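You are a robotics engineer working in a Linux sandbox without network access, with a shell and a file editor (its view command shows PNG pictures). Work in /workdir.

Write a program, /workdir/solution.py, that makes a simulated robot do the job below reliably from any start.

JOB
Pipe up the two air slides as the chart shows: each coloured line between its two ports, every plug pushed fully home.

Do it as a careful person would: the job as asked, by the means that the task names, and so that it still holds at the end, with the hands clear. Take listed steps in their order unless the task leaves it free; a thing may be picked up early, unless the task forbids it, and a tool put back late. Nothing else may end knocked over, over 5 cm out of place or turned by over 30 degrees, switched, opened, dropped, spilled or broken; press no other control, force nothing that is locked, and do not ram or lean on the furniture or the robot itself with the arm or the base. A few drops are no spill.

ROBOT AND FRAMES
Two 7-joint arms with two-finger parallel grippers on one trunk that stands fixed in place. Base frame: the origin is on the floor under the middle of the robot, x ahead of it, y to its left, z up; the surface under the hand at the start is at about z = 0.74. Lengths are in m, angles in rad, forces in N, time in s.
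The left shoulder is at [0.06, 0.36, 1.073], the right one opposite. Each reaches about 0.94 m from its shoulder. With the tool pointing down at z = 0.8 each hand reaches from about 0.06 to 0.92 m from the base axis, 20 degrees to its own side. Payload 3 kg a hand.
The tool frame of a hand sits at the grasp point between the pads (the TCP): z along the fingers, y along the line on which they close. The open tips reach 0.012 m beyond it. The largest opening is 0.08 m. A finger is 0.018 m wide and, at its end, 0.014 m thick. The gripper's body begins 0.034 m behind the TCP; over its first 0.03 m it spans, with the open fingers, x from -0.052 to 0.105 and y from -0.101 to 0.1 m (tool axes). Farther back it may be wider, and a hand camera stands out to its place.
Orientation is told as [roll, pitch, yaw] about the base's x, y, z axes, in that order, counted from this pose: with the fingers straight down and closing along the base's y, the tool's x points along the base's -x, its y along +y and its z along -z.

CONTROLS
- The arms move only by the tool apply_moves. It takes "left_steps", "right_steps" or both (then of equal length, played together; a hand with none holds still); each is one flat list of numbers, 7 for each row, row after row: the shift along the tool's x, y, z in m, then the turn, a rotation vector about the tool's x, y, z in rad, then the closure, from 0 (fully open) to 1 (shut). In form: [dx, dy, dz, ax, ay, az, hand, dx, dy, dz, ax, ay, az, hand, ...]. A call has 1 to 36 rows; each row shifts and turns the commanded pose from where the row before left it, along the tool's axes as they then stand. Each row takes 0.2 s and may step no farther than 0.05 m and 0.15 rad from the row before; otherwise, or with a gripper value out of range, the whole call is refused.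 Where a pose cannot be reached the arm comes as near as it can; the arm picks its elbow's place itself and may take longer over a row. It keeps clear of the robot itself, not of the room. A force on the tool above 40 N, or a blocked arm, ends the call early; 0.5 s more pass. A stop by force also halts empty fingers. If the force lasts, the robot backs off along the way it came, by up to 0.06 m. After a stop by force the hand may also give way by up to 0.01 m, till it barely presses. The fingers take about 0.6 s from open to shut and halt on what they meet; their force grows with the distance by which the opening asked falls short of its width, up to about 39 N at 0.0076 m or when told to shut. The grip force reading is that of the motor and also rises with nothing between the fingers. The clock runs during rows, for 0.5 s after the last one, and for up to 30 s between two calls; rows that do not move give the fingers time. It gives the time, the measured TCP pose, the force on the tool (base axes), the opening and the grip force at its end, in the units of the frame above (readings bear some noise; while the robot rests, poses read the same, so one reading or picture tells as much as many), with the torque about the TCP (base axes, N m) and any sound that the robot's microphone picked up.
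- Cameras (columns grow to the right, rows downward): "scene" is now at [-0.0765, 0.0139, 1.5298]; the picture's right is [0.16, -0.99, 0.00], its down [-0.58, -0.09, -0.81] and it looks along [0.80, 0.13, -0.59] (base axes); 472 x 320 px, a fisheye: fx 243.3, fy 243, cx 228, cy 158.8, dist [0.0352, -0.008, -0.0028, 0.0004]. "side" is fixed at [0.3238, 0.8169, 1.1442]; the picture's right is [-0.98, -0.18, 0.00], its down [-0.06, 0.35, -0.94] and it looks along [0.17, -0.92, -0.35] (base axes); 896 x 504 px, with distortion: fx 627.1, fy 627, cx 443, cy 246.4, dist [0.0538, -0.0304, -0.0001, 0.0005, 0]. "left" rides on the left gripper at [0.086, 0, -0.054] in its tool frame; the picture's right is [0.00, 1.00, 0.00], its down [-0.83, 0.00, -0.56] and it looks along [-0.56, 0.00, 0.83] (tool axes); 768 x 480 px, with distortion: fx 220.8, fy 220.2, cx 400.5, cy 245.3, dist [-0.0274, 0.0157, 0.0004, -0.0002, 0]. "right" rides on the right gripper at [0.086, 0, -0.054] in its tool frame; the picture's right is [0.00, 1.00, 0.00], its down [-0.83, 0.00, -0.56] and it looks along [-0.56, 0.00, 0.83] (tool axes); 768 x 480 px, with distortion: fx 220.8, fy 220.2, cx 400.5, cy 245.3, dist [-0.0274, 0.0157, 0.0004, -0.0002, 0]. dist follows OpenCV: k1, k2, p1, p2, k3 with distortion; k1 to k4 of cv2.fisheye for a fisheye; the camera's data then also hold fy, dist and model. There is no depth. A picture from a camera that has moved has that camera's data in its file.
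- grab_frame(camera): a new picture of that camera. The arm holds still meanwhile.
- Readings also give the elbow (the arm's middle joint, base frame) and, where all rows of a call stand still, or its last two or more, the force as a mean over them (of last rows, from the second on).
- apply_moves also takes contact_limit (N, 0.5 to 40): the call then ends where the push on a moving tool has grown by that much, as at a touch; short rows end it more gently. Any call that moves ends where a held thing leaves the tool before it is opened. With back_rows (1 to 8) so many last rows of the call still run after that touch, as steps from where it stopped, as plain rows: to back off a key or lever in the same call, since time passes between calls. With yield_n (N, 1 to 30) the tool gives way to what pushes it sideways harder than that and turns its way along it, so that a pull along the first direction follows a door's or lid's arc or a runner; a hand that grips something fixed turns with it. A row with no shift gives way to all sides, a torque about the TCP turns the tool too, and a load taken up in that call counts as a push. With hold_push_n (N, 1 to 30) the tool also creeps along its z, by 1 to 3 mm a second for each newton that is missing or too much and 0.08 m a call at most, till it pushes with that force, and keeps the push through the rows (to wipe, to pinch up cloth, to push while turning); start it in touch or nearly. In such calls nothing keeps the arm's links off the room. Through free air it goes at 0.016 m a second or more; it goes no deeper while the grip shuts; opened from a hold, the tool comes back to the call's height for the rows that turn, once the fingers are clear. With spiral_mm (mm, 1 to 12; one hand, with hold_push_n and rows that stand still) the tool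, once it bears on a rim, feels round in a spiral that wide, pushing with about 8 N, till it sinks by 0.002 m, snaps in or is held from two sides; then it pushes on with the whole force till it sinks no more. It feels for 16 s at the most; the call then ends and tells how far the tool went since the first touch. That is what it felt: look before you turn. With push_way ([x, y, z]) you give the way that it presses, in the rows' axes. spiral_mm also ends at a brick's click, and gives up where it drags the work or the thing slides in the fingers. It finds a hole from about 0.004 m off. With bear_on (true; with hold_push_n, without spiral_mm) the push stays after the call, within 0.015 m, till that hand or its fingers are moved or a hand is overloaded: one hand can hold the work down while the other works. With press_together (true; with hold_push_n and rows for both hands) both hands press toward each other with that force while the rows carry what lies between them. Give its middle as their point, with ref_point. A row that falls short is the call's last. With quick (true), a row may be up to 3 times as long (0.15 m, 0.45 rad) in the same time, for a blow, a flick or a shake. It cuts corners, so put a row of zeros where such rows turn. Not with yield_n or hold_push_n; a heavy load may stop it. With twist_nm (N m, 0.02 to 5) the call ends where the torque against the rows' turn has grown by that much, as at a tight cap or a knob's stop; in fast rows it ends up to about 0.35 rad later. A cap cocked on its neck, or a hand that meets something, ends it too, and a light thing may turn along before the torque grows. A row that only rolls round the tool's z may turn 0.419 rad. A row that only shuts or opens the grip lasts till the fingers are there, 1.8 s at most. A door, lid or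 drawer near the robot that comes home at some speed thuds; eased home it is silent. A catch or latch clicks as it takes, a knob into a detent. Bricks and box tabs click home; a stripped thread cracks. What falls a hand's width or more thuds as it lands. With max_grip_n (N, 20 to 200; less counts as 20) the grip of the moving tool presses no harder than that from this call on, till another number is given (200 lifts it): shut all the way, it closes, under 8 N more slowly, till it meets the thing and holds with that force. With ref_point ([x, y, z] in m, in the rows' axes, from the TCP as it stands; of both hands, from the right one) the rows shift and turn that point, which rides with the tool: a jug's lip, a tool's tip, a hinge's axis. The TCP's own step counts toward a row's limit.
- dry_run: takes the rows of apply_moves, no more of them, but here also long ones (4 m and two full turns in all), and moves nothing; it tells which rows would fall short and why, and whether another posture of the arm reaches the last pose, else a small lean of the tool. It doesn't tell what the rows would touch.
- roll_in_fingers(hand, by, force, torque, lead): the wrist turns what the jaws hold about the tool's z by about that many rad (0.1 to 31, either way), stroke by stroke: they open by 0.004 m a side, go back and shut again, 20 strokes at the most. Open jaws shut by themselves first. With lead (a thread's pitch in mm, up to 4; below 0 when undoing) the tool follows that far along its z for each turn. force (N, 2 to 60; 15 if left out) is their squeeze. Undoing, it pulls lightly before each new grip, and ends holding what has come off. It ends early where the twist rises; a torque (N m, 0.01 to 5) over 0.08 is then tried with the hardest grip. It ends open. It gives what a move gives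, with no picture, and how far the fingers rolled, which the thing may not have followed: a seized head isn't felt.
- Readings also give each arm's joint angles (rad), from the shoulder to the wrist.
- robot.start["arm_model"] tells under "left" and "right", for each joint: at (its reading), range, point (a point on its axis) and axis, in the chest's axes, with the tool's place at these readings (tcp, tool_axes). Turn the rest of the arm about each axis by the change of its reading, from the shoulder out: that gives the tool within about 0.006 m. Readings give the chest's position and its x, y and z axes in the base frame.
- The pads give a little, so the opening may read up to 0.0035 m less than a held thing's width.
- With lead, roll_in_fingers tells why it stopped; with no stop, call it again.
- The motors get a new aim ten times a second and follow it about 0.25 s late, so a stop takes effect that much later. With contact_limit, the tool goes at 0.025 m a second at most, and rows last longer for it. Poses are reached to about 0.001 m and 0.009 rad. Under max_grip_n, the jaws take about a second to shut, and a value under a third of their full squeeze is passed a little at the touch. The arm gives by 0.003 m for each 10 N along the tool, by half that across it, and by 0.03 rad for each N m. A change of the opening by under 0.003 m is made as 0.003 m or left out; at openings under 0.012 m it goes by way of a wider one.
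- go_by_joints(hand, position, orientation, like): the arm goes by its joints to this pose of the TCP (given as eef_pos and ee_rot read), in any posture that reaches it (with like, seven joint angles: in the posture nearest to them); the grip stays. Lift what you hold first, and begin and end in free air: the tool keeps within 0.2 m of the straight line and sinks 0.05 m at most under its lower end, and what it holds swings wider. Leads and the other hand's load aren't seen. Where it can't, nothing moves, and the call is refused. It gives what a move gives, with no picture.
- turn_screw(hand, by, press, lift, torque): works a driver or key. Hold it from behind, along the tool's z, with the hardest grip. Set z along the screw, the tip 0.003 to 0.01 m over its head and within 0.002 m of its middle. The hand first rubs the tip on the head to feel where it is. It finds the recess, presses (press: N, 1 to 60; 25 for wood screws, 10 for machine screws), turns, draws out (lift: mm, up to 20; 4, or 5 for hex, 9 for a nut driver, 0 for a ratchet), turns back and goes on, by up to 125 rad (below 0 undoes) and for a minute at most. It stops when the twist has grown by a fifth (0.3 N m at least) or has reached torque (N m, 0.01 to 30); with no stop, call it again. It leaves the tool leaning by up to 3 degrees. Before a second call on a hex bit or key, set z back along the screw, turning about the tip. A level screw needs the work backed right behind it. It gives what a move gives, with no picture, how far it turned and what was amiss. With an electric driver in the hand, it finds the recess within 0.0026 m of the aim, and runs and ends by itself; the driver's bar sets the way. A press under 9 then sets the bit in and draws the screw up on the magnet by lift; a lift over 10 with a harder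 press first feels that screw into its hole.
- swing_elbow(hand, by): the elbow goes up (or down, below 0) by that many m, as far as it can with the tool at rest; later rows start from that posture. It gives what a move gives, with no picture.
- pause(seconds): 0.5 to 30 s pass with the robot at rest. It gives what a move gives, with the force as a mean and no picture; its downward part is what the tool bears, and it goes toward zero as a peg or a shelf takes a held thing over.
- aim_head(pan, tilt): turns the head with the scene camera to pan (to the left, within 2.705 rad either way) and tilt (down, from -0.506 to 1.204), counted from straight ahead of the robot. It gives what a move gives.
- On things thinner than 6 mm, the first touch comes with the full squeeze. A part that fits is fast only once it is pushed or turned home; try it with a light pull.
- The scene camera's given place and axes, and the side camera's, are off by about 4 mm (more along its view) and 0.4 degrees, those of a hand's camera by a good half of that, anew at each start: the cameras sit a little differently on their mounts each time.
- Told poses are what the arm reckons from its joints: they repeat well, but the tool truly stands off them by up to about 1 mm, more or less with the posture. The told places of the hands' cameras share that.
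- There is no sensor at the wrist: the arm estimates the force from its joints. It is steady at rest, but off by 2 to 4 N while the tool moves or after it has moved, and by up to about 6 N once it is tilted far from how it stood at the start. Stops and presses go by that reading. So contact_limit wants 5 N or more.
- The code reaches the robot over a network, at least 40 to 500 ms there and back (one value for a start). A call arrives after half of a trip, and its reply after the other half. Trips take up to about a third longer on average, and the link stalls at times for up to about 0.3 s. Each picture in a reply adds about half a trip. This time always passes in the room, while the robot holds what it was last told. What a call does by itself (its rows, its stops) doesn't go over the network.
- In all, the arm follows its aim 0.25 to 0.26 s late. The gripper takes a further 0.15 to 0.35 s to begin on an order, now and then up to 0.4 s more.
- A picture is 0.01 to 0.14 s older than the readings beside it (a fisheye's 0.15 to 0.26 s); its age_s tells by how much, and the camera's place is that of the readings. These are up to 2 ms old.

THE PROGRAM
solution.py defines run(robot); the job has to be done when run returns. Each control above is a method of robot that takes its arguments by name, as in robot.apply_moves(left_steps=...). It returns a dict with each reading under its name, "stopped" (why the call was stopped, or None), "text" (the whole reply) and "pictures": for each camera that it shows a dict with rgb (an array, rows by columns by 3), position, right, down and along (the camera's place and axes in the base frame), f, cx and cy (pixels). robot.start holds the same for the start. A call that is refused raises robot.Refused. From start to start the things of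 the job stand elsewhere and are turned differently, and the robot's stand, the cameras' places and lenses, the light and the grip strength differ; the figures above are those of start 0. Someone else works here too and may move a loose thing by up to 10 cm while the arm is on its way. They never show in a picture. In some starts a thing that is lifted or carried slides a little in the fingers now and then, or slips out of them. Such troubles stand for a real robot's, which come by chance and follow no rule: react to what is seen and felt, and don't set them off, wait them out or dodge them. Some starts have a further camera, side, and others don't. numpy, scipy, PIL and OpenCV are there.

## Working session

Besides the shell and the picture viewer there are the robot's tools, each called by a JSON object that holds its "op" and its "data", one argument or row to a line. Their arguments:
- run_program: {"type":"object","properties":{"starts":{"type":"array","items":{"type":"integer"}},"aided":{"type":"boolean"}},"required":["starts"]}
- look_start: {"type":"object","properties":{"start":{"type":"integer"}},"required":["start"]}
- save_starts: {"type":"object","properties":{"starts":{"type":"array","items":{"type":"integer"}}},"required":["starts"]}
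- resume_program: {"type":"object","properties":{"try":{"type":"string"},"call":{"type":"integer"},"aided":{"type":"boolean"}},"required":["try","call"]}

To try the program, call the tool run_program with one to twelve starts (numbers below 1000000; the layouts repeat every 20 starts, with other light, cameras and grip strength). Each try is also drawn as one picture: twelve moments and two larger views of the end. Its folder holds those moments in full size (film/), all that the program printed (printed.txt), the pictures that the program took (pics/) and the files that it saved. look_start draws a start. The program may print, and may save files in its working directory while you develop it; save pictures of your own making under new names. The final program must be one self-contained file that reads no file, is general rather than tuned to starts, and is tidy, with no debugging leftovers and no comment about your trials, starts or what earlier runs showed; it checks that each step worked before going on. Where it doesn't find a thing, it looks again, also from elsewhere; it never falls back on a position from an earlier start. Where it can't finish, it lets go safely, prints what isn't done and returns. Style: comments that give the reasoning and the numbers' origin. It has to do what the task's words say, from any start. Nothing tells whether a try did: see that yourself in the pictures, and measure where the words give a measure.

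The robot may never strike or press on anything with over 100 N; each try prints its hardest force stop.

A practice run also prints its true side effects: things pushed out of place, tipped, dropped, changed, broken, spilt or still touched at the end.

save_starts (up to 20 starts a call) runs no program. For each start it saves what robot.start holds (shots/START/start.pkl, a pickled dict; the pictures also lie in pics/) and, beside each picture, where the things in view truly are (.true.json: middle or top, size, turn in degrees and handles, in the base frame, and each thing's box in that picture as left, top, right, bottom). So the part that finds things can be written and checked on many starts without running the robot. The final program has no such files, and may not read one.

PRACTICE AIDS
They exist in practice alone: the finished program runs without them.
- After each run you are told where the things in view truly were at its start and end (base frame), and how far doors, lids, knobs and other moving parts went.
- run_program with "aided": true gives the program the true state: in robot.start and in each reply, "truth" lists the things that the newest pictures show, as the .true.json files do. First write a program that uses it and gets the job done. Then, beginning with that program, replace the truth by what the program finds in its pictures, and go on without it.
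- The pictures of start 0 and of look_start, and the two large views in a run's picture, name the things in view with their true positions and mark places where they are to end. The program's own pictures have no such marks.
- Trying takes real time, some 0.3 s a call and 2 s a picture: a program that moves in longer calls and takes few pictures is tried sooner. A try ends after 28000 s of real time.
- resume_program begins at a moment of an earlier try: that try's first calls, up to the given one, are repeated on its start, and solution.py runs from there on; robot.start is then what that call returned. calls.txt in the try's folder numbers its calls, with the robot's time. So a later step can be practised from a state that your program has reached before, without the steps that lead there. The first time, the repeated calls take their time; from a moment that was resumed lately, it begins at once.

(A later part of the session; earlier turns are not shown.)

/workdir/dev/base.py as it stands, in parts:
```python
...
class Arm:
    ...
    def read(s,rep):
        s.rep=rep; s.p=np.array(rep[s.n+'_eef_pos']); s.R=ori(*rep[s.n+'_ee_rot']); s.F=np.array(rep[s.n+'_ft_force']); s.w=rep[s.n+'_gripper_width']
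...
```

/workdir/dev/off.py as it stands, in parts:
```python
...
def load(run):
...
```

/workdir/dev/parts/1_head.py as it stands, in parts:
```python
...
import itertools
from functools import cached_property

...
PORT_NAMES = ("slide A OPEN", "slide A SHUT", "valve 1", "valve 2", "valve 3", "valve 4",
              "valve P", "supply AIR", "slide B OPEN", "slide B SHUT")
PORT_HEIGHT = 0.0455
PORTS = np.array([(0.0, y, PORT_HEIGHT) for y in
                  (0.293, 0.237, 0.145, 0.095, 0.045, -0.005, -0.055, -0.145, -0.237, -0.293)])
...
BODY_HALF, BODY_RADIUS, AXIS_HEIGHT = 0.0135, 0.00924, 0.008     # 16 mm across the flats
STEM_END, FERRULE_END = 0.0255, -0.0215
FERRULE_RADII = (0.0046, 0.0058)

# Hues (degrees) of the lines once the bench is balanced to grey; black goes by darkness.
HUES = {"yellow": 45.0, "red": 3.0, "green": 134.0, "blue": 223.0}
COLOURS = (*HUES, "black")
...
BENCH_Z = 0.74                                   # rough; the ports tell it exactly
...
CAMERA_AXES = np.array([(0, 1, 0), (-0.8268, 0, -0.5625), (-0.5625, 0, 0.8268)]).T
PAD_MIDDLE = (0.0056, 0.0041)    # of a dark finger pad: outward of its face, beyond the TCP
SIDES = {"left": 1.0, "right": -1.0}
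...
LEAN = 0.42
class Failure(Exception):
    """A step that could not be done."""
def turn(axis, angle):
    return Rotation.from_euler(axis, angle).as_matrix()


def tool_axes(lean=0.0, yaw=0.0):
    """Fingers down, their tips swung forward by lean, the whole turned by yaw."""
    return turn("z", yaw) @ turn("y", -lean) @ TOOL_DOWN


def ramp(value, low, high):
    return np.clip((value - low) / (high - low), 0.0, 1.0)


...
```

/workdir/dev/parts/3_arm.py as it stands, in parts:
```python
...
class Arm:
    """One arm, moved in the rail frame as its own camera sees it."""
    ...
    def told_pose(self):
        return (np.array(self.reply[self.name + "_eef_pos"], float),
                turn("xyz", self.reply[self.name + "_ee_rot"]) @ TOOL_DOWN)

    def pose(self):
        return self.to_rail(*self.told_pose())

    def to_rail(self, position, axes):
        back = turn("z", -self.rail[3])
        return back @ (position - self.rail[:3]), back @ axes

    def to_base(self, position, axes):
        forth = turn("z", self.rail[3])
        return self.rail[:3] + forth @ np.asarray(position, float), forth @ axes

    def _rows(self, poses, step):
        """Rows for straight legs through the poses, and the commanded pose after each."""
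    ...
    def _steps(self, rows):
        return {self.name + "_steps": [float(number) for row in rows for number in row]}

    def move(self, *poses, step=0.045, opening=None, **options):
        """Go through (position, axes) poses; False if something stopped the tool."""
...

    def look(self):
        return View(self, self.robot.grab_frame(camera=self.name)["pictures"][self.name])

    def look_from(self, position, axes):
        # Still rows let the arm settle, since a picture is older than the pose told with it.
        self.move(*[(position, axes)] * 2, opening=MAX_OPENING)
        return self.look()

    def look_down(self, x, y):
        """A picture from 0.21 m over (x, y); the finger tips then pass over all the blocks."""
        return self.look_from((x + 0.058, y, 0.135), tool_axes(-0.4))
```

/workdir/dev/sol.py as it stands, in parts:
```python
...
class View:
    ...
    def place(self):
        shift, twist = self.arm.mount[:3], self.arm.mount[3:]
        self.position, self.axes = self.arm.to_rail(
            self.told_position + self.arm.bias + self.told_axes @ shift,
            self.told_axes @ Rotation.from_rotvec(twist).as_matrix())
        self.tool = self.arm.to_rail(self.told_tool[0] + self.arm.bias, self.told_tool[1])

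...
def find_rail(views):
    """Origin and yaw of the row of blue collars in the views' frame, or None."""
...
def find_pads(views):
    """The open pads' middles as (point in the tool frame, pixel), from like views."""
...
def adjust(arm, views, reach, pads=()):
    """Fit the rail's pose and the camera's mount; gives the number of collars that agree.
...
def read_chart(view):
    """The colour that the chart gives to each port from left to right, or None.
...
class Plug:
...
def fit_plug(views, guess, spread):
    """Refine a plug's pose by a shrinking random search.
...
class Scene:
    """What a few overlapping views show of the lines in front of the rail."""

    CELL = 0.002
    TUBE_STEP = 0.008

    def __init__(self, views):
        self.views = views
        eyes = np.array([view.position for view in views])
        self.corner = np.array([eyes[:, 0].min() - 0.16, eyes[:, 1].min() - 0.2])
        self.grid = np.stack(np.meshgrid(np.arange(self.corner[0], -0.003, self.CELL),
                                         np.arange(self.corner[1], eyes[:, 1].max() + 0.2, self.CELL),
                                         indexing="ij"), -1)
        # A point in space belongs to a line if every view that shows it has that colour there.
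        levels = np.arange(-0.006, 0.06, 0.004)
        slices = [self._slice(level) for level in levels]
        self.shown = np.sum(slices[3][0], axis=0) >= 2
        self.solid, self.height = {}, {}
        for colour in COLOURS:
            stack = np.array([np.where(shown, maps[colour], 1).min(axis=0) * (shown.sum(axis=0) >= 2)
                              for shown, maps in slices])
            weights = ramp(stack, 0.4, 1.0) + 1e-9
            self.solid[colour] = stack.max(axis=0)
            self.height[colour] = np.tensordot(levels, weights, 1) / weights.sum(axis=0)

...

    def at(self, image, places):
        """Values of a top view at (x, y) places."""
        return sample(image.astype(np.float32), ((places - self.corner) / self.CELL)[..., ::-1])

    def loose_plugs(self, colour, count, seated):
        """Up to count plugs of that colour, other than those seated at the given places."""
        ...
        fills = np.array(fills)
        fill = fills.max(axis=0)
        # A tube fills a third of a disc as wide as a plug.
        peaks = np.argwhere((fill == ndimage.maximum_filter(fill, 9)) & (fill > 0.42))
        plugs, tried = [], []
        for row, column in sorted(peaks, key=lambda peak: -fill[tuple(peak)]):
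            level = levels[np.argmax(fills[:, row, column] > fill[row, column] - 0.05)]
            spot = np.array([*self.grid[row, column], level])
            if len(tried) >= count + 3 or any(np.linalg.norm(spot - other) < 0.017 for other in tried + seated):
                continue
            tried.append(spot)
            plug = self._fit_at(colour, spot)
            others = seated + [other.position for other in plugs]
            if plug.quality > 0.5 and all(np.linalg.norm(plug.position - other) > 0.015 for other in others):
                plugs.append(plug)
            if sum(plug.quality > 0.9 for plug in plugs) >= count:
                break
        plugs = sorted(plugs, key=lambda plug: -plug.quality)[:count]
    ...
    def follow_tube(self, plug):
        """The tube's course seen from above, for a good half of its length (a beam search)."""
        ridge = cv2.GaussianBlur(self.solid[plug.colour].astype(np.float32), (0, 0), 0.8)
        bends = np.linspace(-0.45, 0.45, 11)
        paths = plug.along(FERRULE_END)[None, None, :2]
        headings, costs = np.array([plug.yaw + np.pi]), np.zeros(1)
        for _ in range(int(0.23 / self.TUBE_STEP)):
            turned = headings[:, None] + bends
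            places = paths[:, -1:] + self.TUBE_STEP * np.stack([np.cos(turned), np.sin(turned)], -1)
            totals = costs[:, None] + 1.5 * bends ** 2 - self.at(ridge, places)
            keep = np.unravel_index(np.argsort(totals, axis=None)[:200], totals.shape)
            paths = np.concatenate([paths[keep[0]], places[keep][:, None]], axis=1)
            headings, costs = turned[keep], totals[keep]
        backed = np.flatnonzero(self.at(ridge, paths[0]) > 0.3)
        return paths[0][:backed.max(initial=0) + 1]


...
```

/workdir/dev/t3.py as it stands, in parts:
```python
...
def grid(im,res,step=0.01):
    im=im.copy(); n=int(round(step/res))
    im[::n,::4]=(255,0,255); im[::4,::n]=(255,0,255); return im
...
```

View /workdir/dev/a.png

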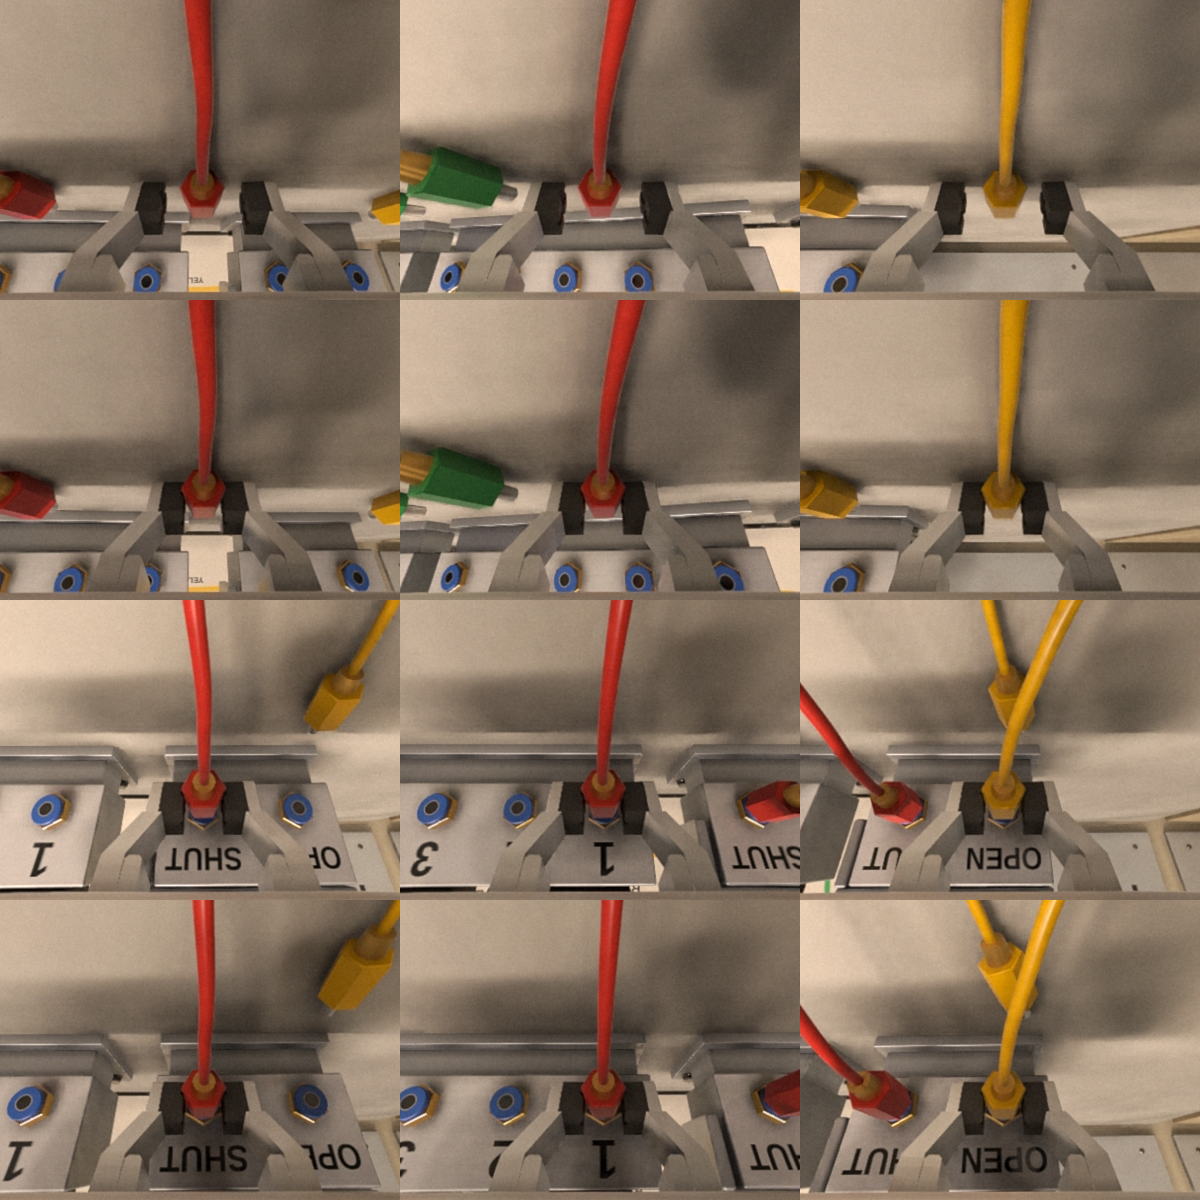

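```bash
cd /workdir/dev; cp parts/9_run.py collect_run.py
python3 - <<'EOF'
import re
p='parts/1_head.py'; s=open(p).read()
s=s.replace("from functools import cached_property","from functools import cached_property, lru_cache")
s=s.replace("PORT_HEIGHT = 0.0455","PORT_HEIGHT = 0.046")
s=s.replace("FERRULE_RADII = (0.0046, 0.0058)\n","FERRULE_RADII = (0.0046, 0.0058)\nTUBE_LENGTH, TUBE_STEP = 0.39, 0.008             # a tube's course is kept in such steps\n")
s=s.replace("PAD_MIDDLE = (0.0056, 0.0041) ","PAD_MIDDLE = (0.0057, 0.0030) ")
open(p,'w').write(s)

p='parts/6_plugs.py'; s=open(p).read()
s=s.replace("    TUBE_STEP = 0.008\n","").replace("self.TUBE_STEP","TUBE_STEP")
s=s.replace("""        self.corner = np.array([eyes[:, 0].min() - 0.16, eyes[:, 1].min() - 0.2])
""","""        self.corner = np.array([eyes[:, 0].min() - 0.16, eyes[:, 1].min() - 0.2])
        self.trusted = eyes[:, 1].min() - 0.1, eyes[:, 1].max() + 0.1
""")
s=s.replace("""    def at(self, image, places):""","""    def covers(self, place):
        \"\"\"Whether the views look down steeply enough on a place to tell things apart.\"\"\"
        return self.trusted[0] < place[1] < self.trusted[1] and place[0] > self.corner[0] + 0.04

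    def at(self, image, places):""")
s=s.replace("""            if len(tried) >= count + 3 or any(np.linalg.norm(spot - other) < 0.017 for other in tried + seated):
""","""            if (len(tried) >= count + 3 or not self.covers(spot)
                    or any(np.linalg.norm(spot - other) < 0.017 for other in tried + seated)):
""")
s=s.replace("""        return paths[0][:backed.max(initial=0) + 1]
""","""        return paths[0][:min(backed.max(initial=0), int(TUBE_LENGTH / 2 / TUBE_STEP)) + 1]

    def others_near(self, plug, reach=0.1):
        \"\"\"Points of the lines round a plug, without the plug and the start of its own tube.\"\"\"
        along, across = np.moveaxis((self.grid - plug.position[:2]) @ turn("z", plug.yaw)[:2, :2], -1, 0)
        on_plug = (np.abs(across) < BODY_RADIUS + 0.004) & (np.abs(along) < STEM_END + 0.003)
        on_tube = cKDTree(plug.tube[:12]).query(self.grid, distance_upper_bound=0.008)[0] < 0.008
        near = (np.hypot(along, across) < reach) & (self.grid[..., 0] < -0.01)
        points = []
        for colour in COLOURS:
            cells = self.solid[colour] > 0.55
            if colour == plug.colour:
                cells &= ~on_plug & ~on_tube
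            # Specks are ferrules, stems and shadows; a piece of tube is longer.
            labels, _ = ndimage.label(ndimage.binary_dilation(cells), np.ones((3, 3)))
            for label, box in enumerate(ndimage.find_objects(labels), 1):
                if max(labels[box].shape) * self.CELL < 0.022:
                    cells[box] &= labels[box] != label
            points.append(np.c_[self.grid[cells & near], self.height[colour][cells & near]])
        return np.vstack(points)
""")
open(p,'w').write(s)

p='parts/3_arm.py'; s=open(p).read()
s=s.replace("""    def look(self):""","""    def reaches(self, *poses):
        rows, _ = self._rows(poses, 0.1)
        return "every row is in reach" in self.robot.dry_run(**self._steps(rows))["text"]

    def stay(self, count, **options):
        \"\"\"Rows that stand still, to work the fingers or to push.\"\"\"
        return self.move(*[self.to_rail(*self.aim)] * count, **options)

    def shift(self, offset, **options):
        position, axes = self.to_rail(*self.aim)
        return self.move((position + offset, axes), **options)

    def look(self):""")
open(p,'w').write(s)
EOF
cat > parts/7_plan.py <<'EOF'


# ======================================================================================
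# Which plug next, and how to take it
# ======================================================================================
def seated_plug(colour, port):
    plug = Plug(colour, PORTS[port] - (BODY_HALF, 0, 0), np.eye(3))
    plug.tube = plug.along(FERRULE_END - TUBE_STEP * np.arange(5))[:, :2]
    return plug


def after_seating(plug, mate, port):
    """A line's two plugs, with their halves of the tube, once one has gone to its port.

    The tube leaves the port straight and then heads for the first point of its old course
    that it reaches with some slack; from there on it stays where it lay.
    """
    moved = seated_plug(plug.colour, port)
    course = np.vstack([plug.tube, mate.tube[::-1]])
    lengths = np.r_[np.arange(len(plug.tube)) * TUBE_STEP,
                    TUBE_LENGTH - np.arange(len(mate.tube))[::-1] * TUBE_STEP]
    slack = 0.8 * (lengths - 0.05) > np.linalg.norm(course - moved.tube[-1], axis=1)
    course = np.vstack([moved.tube, course[np.argmax(slack) if slack.any() else -1:]])
    lengths = np.r_[0, np.cumsum(np.linalg.norm(np.diff(course, axis=0), axis=1))]
    even = np.linspace(0, lengths[-1], 2 * int(TUBE_LENGTH / 2 / TUBE_STEP))
    course = np.transpose([np.interp(even, lengths, values) for values in course.T])
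    mate = Plug(mate.colour, mate.position, mate.axes)
    moved.tube, mate.tube = course[:len(even) // 2], course[len(even) // 2:][::-1]
    return moved, mate


def hindrance(plug, other):
    """How much another plug and its half of a tube are in the way of taking a plug (0 to 1)."""
    points = np.vstack([other.along(np.linspace(STEM_END, FERRULE_END, 6))[:, :2], other.tube])
    along, across = np.abs((points - plug.position[:2]) @ turn("z", plug.yaw)[:2, :2]).T
    gap = np.hypot(np.maximum(along - 0.015, 0), np.maximum(across - 0.015, 0)).min()
    return np.exp(-(gap / 0.02) ** 2)


def next_port(ends, home, put_off):
    """The port to serve first so that all the loose plugs are least hindered in their turn.

    ends gives each port its plug, loose or home; put_off gives ports a cost for going first.
    """
    mates = {a: b for a, b in itertools.permutations(ends, 2) if ends[a].colour == ends[b].colour}

    @lru_cache(None)
    def lying(port, moved, mate_moved):
        plug, mate = ends[port], ends[mates[port]]
        if mate_moved:
            mate, plug = after_seating(mate, plug, mates[port])
        return after_seating(plug, mate, port)[0] if moved else plug

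    @lru_cache(None)
    def cost(port, other, moved, mate_moved):
        # A tube that hangs from a port is worse than one that lies beside the plug.
        weight = 1.0 if moved or mate_moved or other in home else 0.6
        return weight * hindrance(ends[port], lying(other, moved, mate_moved))

    def total(port, done):
        hindered = sum(cost(port, other, other in done, mates[other] in done)
                       for other in ends if other != port)
        return hindered + rest(done | {port})

    @lru_cache(None)
    def rest(done):
        return min((total(port, done) for port in waiting - done), default=0.0)

    waiting = frozenset(ends) - frozenset(home)
    note('plan', {port: round(total(port, frozenset()), 2) for port in waiting})
    return min(waiting, key=lambda port: total(port, frozenset()) + put_off[port])


# The underside of the gripper's body and of the hand camera, in the tool frame.
HAND = np.array([*itertools.product(np.linspace(-0.052, 0.052, 14), np.linspace(-0.101, 0.101, 21), [-0.034]),
                 *itertools.product(np.linspace(0.06, 0.11, 6), np.linspace(-0.025, 0.025, 5), [-0.04])])
FINGER_HALF_WIDTH, FINGER_THICKNESS, FINGER_REACH = 0.009, 0.014, 0.012
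GRIP_BEHIND = 0.003      # of the body's middle, so that the fingers stop short of the collar


def hand_has_room(position, axes, home):
    """Whether the gripper's body clears the blocks and the plugs that are home."""
    x, y, z = (position + HAND @ axes.T).T
    # The collars, the blocks' faces and the solenoids rise in three steps; 2 mm are spared.
    top = np.select([x > 0.014, x > 0.0075, x > -0.002], [0.13, 0.083, 0.058], 0.0)
    for port in home:
        over = (x > FERRULE_END - BODY_HALF) & (np.abs(y - PORTS[port, 1]) < BODY_RADIUS + 0.003)
        radius = np.where(x > -2 * BODY_HALF, AXIS_HEIGHT, FERRULE_RADII[1])
        top = np.maximum(top, over * (PORT_HEIGHT + radius))
    return bool((z > top).all())


def lowest_grip(lean):
    """Height of the TCP with the fingers' lower corners 1.2 mm over the bench."""
    return FINGER_REACH * np.cos(lean) + FINGER_HALF_WIDTH * abs(np.sin(lean)) + 0.0012


def body_grips(plug, others, home):
    """Ways to take a plug by its body, best first: (risk, position, axes, left gap, right gap).

    The closing fingers turn the plug into line, so the hand need not be in line with it.
    """
    gaps = np.arange(0.012, 0.034, 0.001)[:, None]
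    position = plug.along(-GRIP_BEHIND)
    position[2] = max(lowest_grip(LEAN), position[2] + 0.005)
    grips = []
    for off in np.arange(-0.7, 0.71, 0.1):
        axes = tool_axes(LEAN, plug.yaw + off)
        if not hand_has_room(position, axes, home):
            continue
        x, y, z = ((others - position) @ axes).T
        # A tube across a finger covers some 20 cells.
        weight = ramp(np.abs(x), 0.015, 0.009) * ramp(z, 0.018, 0.013) / 20
        thickness = FINGER_THICKNESS + 0.25 * np.maximum(-z, 0)
        needed = BODY_RADIUS * np.cos(off) + (BODY_HALF + GRIP_BEHIND) * abs(np.sin(off))
        risk, chosen = 0.5 * off ** 2, []
        for out in (y, -y):
            under = ramp(out - gaps, -0.003, 0) * ramp(out - gaps - thickness, 0.003, 0)
            between = (out > 0) * ramp(out - gaps, 0, -0.003)
            spare = gaps[:, 0] - needed
            costs = ((under + 0.7 * between) @ weight + 2 * ramp(spare, 0.0035, 0.001)
                     + 5 * np.abs(spare - 0.008))
            risk += costs.min()
            chosen.append(gaps[np.argmin(costs), 0])
        grips.append((risk, position, axes, *chosen))
    return sorted(grips, key=lambda grip: grip[0])
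EOF
cat > parts/9_run.py <<'EOF'


# ======================================================================================
# The job
# ======================================================================================
class Job:
    def __init__(self, robot):
        self.arms = [Arm(robot, name) for name in SIDES]
        self.arm = None                                   # the one at work; the other is parked
        self.chart = None
        self.loose = {colour: [] for colour in COLOURS}   # plugs as last seen
        self.home = {}                                    # port: its plug

    # --- Getting to know the bench -----------------------------------------------------
    def find_ports(self):
        for x, y, z in ((0.48, 0.19, 0.26), (0.38, 0.17, 0.24), (0.56, 0.17, 0.26), (0.42, 0.3, 0.3)):
            rail = find_rail([arm.look_from((x, y * arm.side, z), tool_axes(0.15)) for arm in self.arms])
            if rail:
                for arm in self.arms:
                    arm.rail = np.r_[rail[0], BENCH_Z, rail[1]]
                return
        raise Failure("the row of ports was not found")

    def park(self, arm):
        position, _ = arm.pose()
        arm.move(((min(position[0], -0.1), position[1], 0.25), tool_axes()),
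                 ((-0.13, 0.5 * arm.side, 0.25), tool_axes()))

    def use(self, arm):
        if arm is not self.arm:
            self.park(self.arms[1 - self.arms.index(arm)])
            self.arm = arm

    def calibrate(self, arm):
        self.use(arm)
        above = [arm.look_down(-0.13, arm.side * y) for y in (0.32, 0.22, 0.12, 0.02)]
        close = [arm.look_from((x, arm.side * y, z), tool_axes(lean)) for x, y, z, lean in (
            (-0.11, 0.0, 0.09, 0.2), (-0.045, 0.04, 0.06, LEAN), (-0.045, 0.16, 0.06, LEAN),
            (-0.045, 0.265, 0.06, LEAN))]
        pads = find_pads(above)
        adjust(arm, close, 0.015, pads)
        agree = adjust(arm, above + close, 0.006, pads)
        note('cal', arm.name, len(pads), agree, arm.rail, arm.mount)
        if agree < 8:
            raise Failure("the ports could not be measured")
        self.take_in(Scene(above))

    def study_chart(self):
        for position, lean in (((0.0, 0.0, 0.30), 0.5), ((0.03, 0.0, 0.27), 0.5), ((-0.03, 0.03, 0.27), 0.6),
                               ((0.03, -0.03, 0.32), 0.35), ((-0.06, 0.0, 0.24), 0.6)):
            self.arm.shift((0, 0, max(0, 0.22 - self.arm.pose()[0][2])))
            self.chart = read_chart(self.arm.look_from(position, tool_axes(lean)))
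            note('chart', self.chart)
            if self.chart:
                return
        raise Failure("the chart could not be read")

    def wanted(self, colour):
        return 2 - sum(plug.colour == colour for plug in self.home.values())

    def take_in(self, scene):
        """Bring what is known of the lines up to date where a scene shows them."""
        for colour in COLOURS:
            if self.wanted(colour):
                seated = [plug.position for plug in self.home.values() if plug.colour == colour]
                seen = scene.loose_plugs(colour, self.wanted(colour), seated)
                unseen = [plug for plug in self.loose[colour] if not scene.covers(plug.position)
                          and all(np.linalg.norm(plug.position - new.position) > 0.03 for new in seen)]
                self.loose[colour] = (seen + unseen)[:self.wanted(colour)]
        for plug in self.home.values():
            if scene.covers(plug.position):
                plug.tube = scene.follow_tube(plug)
        note_scene(self, scene)

    def search(self):
        """Look over the whole bench until every loose plug is known."""
        for x in (-0.13, -0.22, -0.07):
            for arm in sorted(self.arms, key=lambda arm: arm is not self.arm):
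                if all(len(self.loose[colour]) == self.wanted(colour) for colour in COLOURS):
                    return
                note('search', x, {c: len(v) for c, v in self.loose.items()})
                self.use(arm)
                self.take_in(Scene([arm.look_down(x, arm.side * y) for y in (-0.02, 0.1, 0.22, 0.34, 0.44)]))

    def ends(self):
        """Each port's plug, for the lines of which both are known; loose ones do not cross."""
        ends = {}
        for colour in COLOURS:
            if len(self.loose[colour]) == self.wanted(colour):
                loose = sorted(self.loose[colour], key=lambda plug: plug.position[1])
                for port in range(len(PORTS)):
                    if self.chart[port] == colour:
                        ends[port] = self.home.get(port) or loose.pop()
        return ends

    def arm_for(self, plug, port):
        def stretch(arm):
            shoulder = arm.to_rail(np.array([0.06, 0.36 * arm.side, 1.073]), np.eye(3))[0]
            return max(np.linalg.norm(place - shoulder) for place in (plug.position, PORTS[port]))
        return min(self.arms, key=stretch)

    def inspect(self, plug):
        x, y = plug.position[:2]
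        x = min(x, -0.06)
        scene = Scene([self.arm.look_down(x + dx, y + dy) for dx, dy in ((0, 0.05), (0, -0.05), (-0.06, 0))])
        self.take_in(scene)
        return scene

    # --- One plug ----------------------------------------------------------------------
    def pick(self, plug, grip):
        arm = self.arm
        _, position, axes, left, right = grip
        entry = position + axes[:, 1] * (left - right) / 2
        hover = entry - 0.024 * axes[:, 2]
        if not (arm.move((entry - 0.08 * axes[:, 2], axes), opening=left + right)
                and arm.move((hover, axes), (hover, axes), step=0.015)):
            raise Failure("something is in the way over the plug")
        view = arm.look()
        there = fit_plug([view], plug, np.array([0.001, 0.0015, 0.001, 0.05, 0.03, 0.05]))
        note_fit('hover', view, there, plug)
        arm.move((entry - 0.004 * axes[:, 2], axes), step=0.004, contact_limit=7) and arm.move((entry, axes), step=0.0012, contact_limit=7)
        note('down', arm.reply['stopped'], arm.pose()[0] - entry, arm.force)
        if arm.reply['stopped']:
            arm.shift(-0.001 * axes[:, 2])
        short = arm.pose()[0][2] - position[2]
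        if short > 0.006:
            raise Failure("the fingers met something on their way down")
        arm.shift(position - entry)
        arm.stay(2, opening=0.0)
        held = self.in_tool(Plug(plug.colour, there.position, axes @ tool_axes(LEAN).T))
        held.position[1] = 0.0
        note('grip', arm.opening, arm.reply[arm.name + '_grip_force'], arm.pose()[0], arm.force)
        self.check_grip()
        arm.shift(-0.065 * axes[:, 2], step=0.015)
        return held

    def in_tool(self, plug):
        position, axes = self.arm.pose()
        return Plug(plug.colour, (plug.position - position) @ axes, axes.T @ plug.axes, plug.quality)

    def check_grip(self):
        # Across the flats the body is 16 mm, across the corners 18.5; the pads give a little.
        if not 0.0125 < self.arm.opening < 0.0195:
            raise Failure("the plug is not in the fingers")

    def measure(self, held):
        """The plug's pose in the tool frame, as the hand camera shows it now."""
        self.check_grip()
        position, axes = self.arm.pose()
        view = self.arm.look()
        guess = Plug(held.colour, position + axes @ held.position, axes @ held.axes)
        plug = fit_plug([view], guess, np.array([0.002, 0.0004, 0.002, 0.1, 0.1, 0.02]))
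        note_fit('held', view, plug, guess)
        return self.in_tool(plug)

    def insert(self, held, port):
        arm = self.arm
        axes = tool_axes(LEAN)

        def before_port(gap, lift=0.0):
            return PORTS[port] + (-gap, 0, lift) - axes @ held.along(STEM_END), axes

        arm.stay(1)
        self.measure(held)
        if not arm.move(before_port(0.015, 0.024), before_port(0.008), before_port(0.008), step=0.02):
            note('carry', arm.reply['stopped'])
            raise Failure("the plug was lost or caught on the way")
        note('front', arm.force, arm.opening)
        seen = self.measure(held)
        if np.linalg.norm((axes @ (seen.along(STEM_END) - held.along(STEM_END)))[1:]) > 0.002:
            held = seen
        arm.move(before_port(0.004))
        arm.stay(5, hold_push_n=26, spiral_mm=3, push_way=[float(value) for value in axes[0]])
        snapped = "snap" in arm.reply["text"]
        off = arm.pose()[0] - before_port(BODY_HALF - STEM_END)[0]
        note('push', snapped, off, arm.force, arm.opening, arm.reply['time'], (arm.reply['stopped'] or '')[-60:])
        arm.aim = arm.told_pose()
        pushed = arm.pose()[0][0]
        arm.shift((-0.002, 0, 0))
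        note('pull', round(arm.pose()[0][0] - pushed, 4), arm.force)
        arm.shift((0.002, 0, 0))
        if not snapped:
            arm.shift((-0.03, 0, 0), step=0.005)
            raise Failure("the plug did not snap in")

    def let_go(self):
        arm = self.arm
        arm.stay(2, opening=max(0.03, arm.opening))
        position, axes = arm.pose()
        arm.shift((0.11 - position[2]) * axes[:, 2] / axes[2, 2], step=0.02)

    def put_down(self):
        arm = self.arm
        position, axes = arm.pose()
        if arm.closure == 1 and arm.opening > 0.01 and position[2] > 0.03:
            arm.move(((-0.1, position[1], 0.05), tool_axes(LEAN)), step=0.02)
            arm.move(((-0.1, position[1], 0.018), tool_axes(LEAN)), step=0.003, contact_limit=7)
        self.let_go()

    # --- All of them -------------------------------------------------------------------
    def pipe_up(self):
        put_off = np.zeros(len(PORTS))
        for _ in range(18):
            self.search()
            ends = self.ends()
            if all(port in self.home for port in ends):
                return
            costs = {port: put_off[port] + 0.03 * (self.arm_for(plug, port) is not self.arm) for port, plug in ends.items()}
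            port = next_port(ends, self.home, costs)
            self.use(self.arm_for(ends[port], port))
            scene = self.inspect(ends[port])
            plug = self.ends().get(port)
            if plug is None or np.linalg.norm(plug.position - ends[port].position) > 0.04:
                note('moved', port)
                continue
            grips = body_grips(plug, scene.others_near(plug), self.home)
            grip = next((grip for grip in grips if self.arm.reaches(grip[1:3])), None)
            note('PORT', port, self.arm.name, plug.colour, plug.position, round(plug.yaw, 2), round(plug.quality, 2), len(grips), grip and (round(grip[0], 2), np.array(grip[3:]), round(np.arctan2(-grip[2][0, 1], grip[2][1, 1]) - plug.yaw, 2)))
            if grip is None:
                put_off[port] += 0.5
                continue
            try:
                self.insert(self.pick(plug, grip), port)
            except Failure as failure:
                note('FAIL', port, failure)
                put_off[port] += 0.3
                self.put_down()
                continue
            self.let_go()
            mate = next(other for other in self.ends().values() if other.colour == plug.colour and other is not plug)
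            self.home[port], moved = after_seating(plug, mate, port)
            mate.tube = moved.tube
            self.loose[plug.colour].remove(plug)


def run(robot):
    job = Job(robot)
    try:
        job.find_ports()
        for arm in job.arms:
            job.calibrate(arm)
        job.study_chart()
        job.pipe_up()
    except (Failure, robot.Refused) as failure:
        print("Stopped:", failure)
    if job.arm:
        job.park(job.arm)
    missing = [name for port, name in enumerate(PORT_NAMES) if port not in job.home]
    print("Not piped: " + ", ".join(missing) if missing else "All ten plugs are home.")
EOF
cat > hook.py <<'EOF'


# ---- development logging ----
import pickle as _pk, time as _tm
_run = run
class _Log:
    def __init__(s, r):
        s._r = r; s.start = r.start; s.Refused = r.Refused
        s.log = [('start', {}, s._strip(r.start))]
    def _strip(s, rep):
        d = dict(rep); d['pictures'] = {c: {k: v for k, v in p.items() if k != 'rgb'} for c, p in rep.get('pictures', {}).items()}
        return d
    def __getattr__(s, n):
        f = getattr(s._r, n)
        def g(**kw):
            rep = f(**kw); s.log.append((n, kw, s._strip(rep))); return rep
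        return g
_L = None; _N = []; _E = []
def note(*a):
    _N.append(f'[{len(_L.log)-1 if _L else 0}] ' + ' '.join(str(x) for x in a).replace('np.float64', ''))
    if _L is None: print(_N[-1])
def _p(p): return dict(colour=p.colour, position=p.position.copy(), axes=p.axes.copy(), quality=p.quality, tube=p.tube.copy())
def _a(a): return dict(name=a.name, rail=a.rail.copy(), mount=a.mount.copy(), bias=a.bias.copy())
def note_scene(job, scene):
    if _L: _E.append(dict(kind='scene', call=len(_L.log) - 1, n=len(scene.views), arm=_a(scene.views[0].arm), loose=[_p(p) for v in job.loose.values() for p in v], home={k: _p(p) for k, p in job.home.items()}))
def note_fit(kind, view, plug, guess):
    if _L is None: return
    _E.append(dict(kind=kind, call=len(_L.log) - 1, arm=_a(view.arm), plug=_p(plug), guess=_p(guess)))
    t = _L.log[-1][2].get('truth'); err = ''
    if t:
        t = t['things'] if isinstance(t, dict) else t
        c = view.arm.to_base(plug.along(0.002), np.eye(3))[0]; t = [x for x in t if x['name'] == plug.colour + ' plug']
        if t: err = 'true_err %s' % (min((c - x['centre'] for x in t), key=np.linalg.norm) * 1000).round(1)
    note(' ', kind, 'q %.2f' % plug.quality, 'd', ((plug.position - guess.position) @ guess.axes * 1000).round(1), Rotation.from_matrix(guess.axes.T @ plug.axes).as_euler('xyz').round(2), 'tip', ((plug.along(STEM_END) - guess.along(STEM_END)) * 1000).round(1), err)
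def run(robot):
    global _L
    _L = _Log(robot); np.set_printoptions(suppress=True, precision=4, linewidth=200); _N.clear(); _E.clear()
    try: _run(_L)
    finally:
        _pk.dump(_L.log, open('log.pkl', 'wb')); _pk.dump(_E, open('events.pkl', 'wb')); open('notes.txt', 'w').write('\n'.join(_N) + '\n')
        print('cpu', round(_tm.process_time()), 'fails', sum('FAIL' in n for n in _N))
EOF
cat > build.sh <<'EOF'
cd /workdir/dev; cat parts/*.py hook.py > sol.py; cat parts/*.py | grep -v '^ *note[a-z_]*(' > final.py
if [ "$1" = final ]; then cp final.py ../solution.py; else cp sol.py ../solution.py; fi
python3 -c "import sol, final"
EOF
sh build.sh; python3 - <<'EOF'
import pickle
r=pickle.load(open('/workdir/runs/005_start0/in0.pkl','rb')); print(type(r.get('truth')), str(r.get('truth'))[:600])
EOF
```

```text
<class 'list'> [{'name': 'yellow air line', 'centre': [0.448, 0.289, 0.743], 'corners': [[0.377, 0.309, 0.742], [0.379, 0.253, 0.742], [0.55, 0.257, 0.748], [0.542, 0.34, 0.748]], 'top_z': 0.748}, {'name': 'yellow plug', 'centre': [0.565, 0.342, 0.748], 'size': [0.018, 0.016, 0.047], 'yaw': -85.0, 'tilt': 90, 'foot_top_z': [0.74, 0.756]}, {'name': 'yellow plug', 'centre': [0.573, 0.259, 0.748], 'size': [0.018, 0.016, 0.047], 'yaw': -85.0, 'tilt': 90, 'foot_top_z': [0.74, 0.756]}, {'name': 'red air line', 'centre': [0.469, 0.15, 0.753], 'corners': [[0.395, 0.137, 0.742], [0.535, 0.057, 0.748], [0.588, 0.197, 
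```

{"op": "run_program", "data": {
  "starts": [0,4,5,14],
  "aided": true
}}

```text
start 0: the program ran to its end; ended at 620 s after 442 calls; force stops 2, the hardest at 40 N; side effects: none; picture: runs/007_start0/film.png
truly, at the start (base frame, m): yellow air line middle [0.448, 0.289, 0.743]; yellow plug middle [0.565, 0.342, 0.748], turned -85.0 degrees; yellow plug middle [0.573, 0.259, 0.748], turned -85.0 degrees; red air line middle [0.43, 0.083, 0.743]; red plug middle [0.547, 0.136, 0.748], turned -85.0 degrees; red plug middle [0.555, 0.052, 0.748], turned -85.0 degrees; green air line middle [0.412, -0.062, 0.743]; green plug middle [0.52, 0.008, 0.748], turned -76.0 degrees; green plug middle [0.54, -0.074, 0.748], turned -76.0 degrees; blue air line middle [0.461, -0.208, 0.743]; blue plug middle [0.563, -0.131, 0.748], turned -72.0 degrees; blue plug middle [0.59, -0.211, 0.748], turned -73.0 degrees; black air line middle [0.408, -0.28, 0.744]; black plug middle [0.537, -0.284, 0.748], turned -110.0 degrees; black plug middle [0.506, -0.363, 0.748], turned -110.0 degrees; piping chart middle [0.864, 0.017, 0.873], turned -91.0 degrees
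truly, at the end (base frame, m): yellow air line middle [0.498, 0.153, 0.766]; yellow plug middle [0.61, 0.253, 0.786], turned -90.0 degrees; yellow plug middle [0.61, 0.055, 0.786], turned -90.0 degrees; red air line middle [0.492, 0.15, 0.762]; red plug middle [0.61, 0.197, 0.786], turned -90.0 degrees; red plug middle [0.61, 0.105, 0.786], turned -90.0 degrees; green air line middle [0.521, -0.207, 0.769]; green plug middle [0.581, -0.166, 0.748], turned -156.0 degrees; green plug middle [0.609, -0.333, 0.786], turned -89.0 degrees; blue air line middle [0.53, -0.089, 0.771]; blue plug middle [0.61, -0.095, 0.786], turned -90.0 degrees; blue plug middle [0.61, -0.185, 0.786], turned -90.0 degrees; black air line middle [0.503, -0.16, 0.765]; black plug middle [0.61, -0.045, 0.786], turned -90.0 degrees; black plug middle [0.61, -0.277, 0.786], turned -90.0 degrees
All ten plugs are home.
cpu 24 fails 5

start 4: the program ran to its end; ended at 627 s after 413 calls; force stops 0; side effects: none; picture: runs/007_start4/film.png
truly, at the start (base frame, m): yellow air line middle [0.508, 0.336, 0.743]; yellow plug middle [0.636, 0.32, 0.748], turned -116.0 degrees; yellow plug middle [0.599, 0.245, 0.748], turned -116.0 degrees; red air line middle [0.469, 0.143, 0.743]; red plug middle [0.597, 0.143, 0.748], turned -109.0 degrees; red plug middle [0.57, 0.064, 0.748], turned -109.0 degrees; green air line middle [0.504, -0.033, 0.743]; green plug middle [0.627, 0.005, 0.748], turned -92.0 degrees; green plug middle [0.625, -0.079, 0.748], turned -92.0 degrees; blue air line middle [0.483, -0.189, 0.743]; blue plug middle [0.593, -0.122, 0.748], turned -78.0 degrees; blue plug middle [0.611, -0.204, 0.748], turned -78.0 degrees; black air line middle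 [0.463, -0.373, 0.743]; black plug middle [0.563, -0.292, 0.748], turned -70.0 degrees; black plug middle [0.591, -0.372, 0.748], turned -70.0 degrees
truly, at the end (base frame, m): yellow air line middle [0.565, 0.207, 0.759]; yellow plug middle [0.632, 0.399, 0.748], turned -35.0 degrees; yellow plug middle [0.66, 0.056, 0.786], turned -92.0 degrees; red air line middle [0.542, 0.15, 0.762]; red plug middle [0.66, 0.197, 0.786], turned -90.0 degrees; red plug middle [0.66, 0.105, 0.786], turned -90.0 degrees; green air line middle [0.517, -0.18, 0.744]; green plug middle [0.619, -0.051, 0.748], turned -50.0 degrees; green plug middle [0.62, -0.31, 0.748], turned -127.0 degrees; blue air line middle [0.541, -0.136, 0.764]; blue plug middle [0.66, -0.095, 0.786], turned -90.0 degrees; blue plug middle [0.66, -0.185, 0.786], turned -90.0 degrees; black air line middle [0.516, -0.136, 0.754]; black plug middle [0.66, -0.045, 0.786], turned -90.0 degrees; black plug middle [0.583, -0.274, 0.753], turned -111.0 degrees
Not piped: slide A OPEN, valve 3, slide B OPEN, slide B SHUT
cpu 28 fails 9

start 5: the program ran to its end; ended at 504 s after 396 calls; force stops 0; side effects: none; picture: runs/007_start5/film.png
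truly, at the start (base frame, m): yellow air line middle [0.545, 0.453, 0.743]; yellow plug middle [0.667, 0.411, 0.748], turned -128.0 degrees; yellow plug middle [0.615, 0.345, 0.748], turned -128.0 degrees; red air line middle [0.556, 0.173, 0.743]; red plug middle [0.657, 0.253, 0.748], turned -71.0 degrees; red plug middle [0.685, 0.174, 0.748], turned -71.0 degrees; green air line middle [0.518, 0.047, 0.743]; green plug middle [0.623, 0.121, 0.748], turned -74.0 degrees; green plug middle [0.646, 0.04, 0.748], turned -74.0 degrees; blue air line middle [0.544, -0.111, 0.743]; blue plug middle [0.651, -0.04, 0.748], turned -76.0 degrees; blue plug middle [0.672, -0.122, 0.748], turned -76.0 degrees; black air line middle [0.513, -0.218, 0.743]; black plug middle [0.63, -0.165, 0.748], turned -85.0 degrees; black plug middle [0.638, -0.249, 0.748], turned -85.0 degrees; piping chart middle [0.943, -0.046, 0.873], turned -84.0 degrees
truly, at the end (base frame, m): yellow air line middle [0.598, 0.253, 0.766]; yellow plug middle [0.71, 0.353, 0.786], turned -90.0 degrees; yellow plug middle [0.71, 0.155, 0.786], turned -90.0 degrees; red air line middle [0.592, 0.251, 0.762]; red plug middle [0.71, 0.297, 0.786], turned -90.0 degrees; red plug middle [0.71, 0.205, 0.786], turned -90.0 degrees; green air line middle [0.568, 0.088, 0.753]; green plug middle [0.71, 0.105, 0.786], turned -90.0 degrees; green plug middle [0.659, 0.033, 0.748], turned -88.0 degrees; blue air line middle [0.569, -0.088, 0.754]; blue plug middle [0.656, -0.038, 0.748], turned -88.0 degrees; blue plug middle [0.71, -0.085, 0.786], turned -90.0 degrees; black air line middle [0.515, -0.175, 0.743]; black plug middle [0.639, -0.158, 0.748], turned -98.0 degrees; black plug middle [0.632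, -0.184, 0.748], turned -76.0 degrees
Not piped: valve 4, valve P, slide B OPEN, slide B SHUT
cpu 27 fails 11

start 14: the program ran to its end; ended at 563 s after 454 calls; force stops 0; side effects: none; picture: runs/007_start14/film.png
truly, at the start (base frame, m): yellow air line middle [0.423, 0.375, 0.743]; yellow plug middle [0.552, 0.38, 0.748], turned -107.0 degrees; yellow plug middle [0.527, 0.299, 0.748], turned -107.0 degrees; red air line middle [0.387, 0.089, 0.744]; red plug middle [0.516, 0.103, 0.748], turned -104.0 degrees; red plug middle [0.495, 0.019, 0.748], turned -100.0 degrees; green air line middle [0.459, 0.002, 0.743]; green plug middle [0.579, 0.045, 0.748], turned -96.0 degrees; green plug middle [0.582, -0.039, 0.748], turned -89.0 degrees; blue air line middle [0.461, -0.028, 0.744]; blue plug middle [0.588, 0.003, 0.748], turned -96.0 degrees; blue plug middle [0.577, -0.081, 0.748], turned -97.0 degrees; black air line middle [0.439, -0.304, 0.743]; black plug middle [0.524, -0.208, 0.748], turned -60.0 degrees; black plug middle [0.565, -0.281, 0.748], turned -60.0 degrees
truly, at the end (base frame, m): yellow air line middle [0.498, 0.203, 0.766]; yellow plug middle [0.61, 0.303, 0.786], turned -90.0 degrees; yellow plug middle [0.61, 0.105, 0.786], turned -90.0 degrees; red air line middle [0.492, 0.202, 0.762]; red plug middle [0.61, 0.247, 0.786], turned -90.0 degrees; red plug middle [0.61, 0.155, 0.786], turned -91.0 degrees; green air line middle [0.456, -0.184, 0.754]; green plug middle [0.431, 0.013, 0.748], turned -2.0 degrees; green plug middle [0.611, -0.283, 0.786], turned -90.0 degrees; blue air line middle [0.492, -0.096, 0.762]; blue plug middle [0.61, -0.045, 0.786], turned -90.0 degrees; blue plug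 middle [0.611, -0.135, 0.786], turned -90.0 degrees; black air line middle [0.466, -0.134, 0.753]; black plug middle [0.53, 0.01, 0.748], turned -57.0 degrees; black plug middle [0.611, -0.227, 0.786], turned -90.0 degrees
Not piped: valve 3, valve 4
cpu 31 fails 6
```

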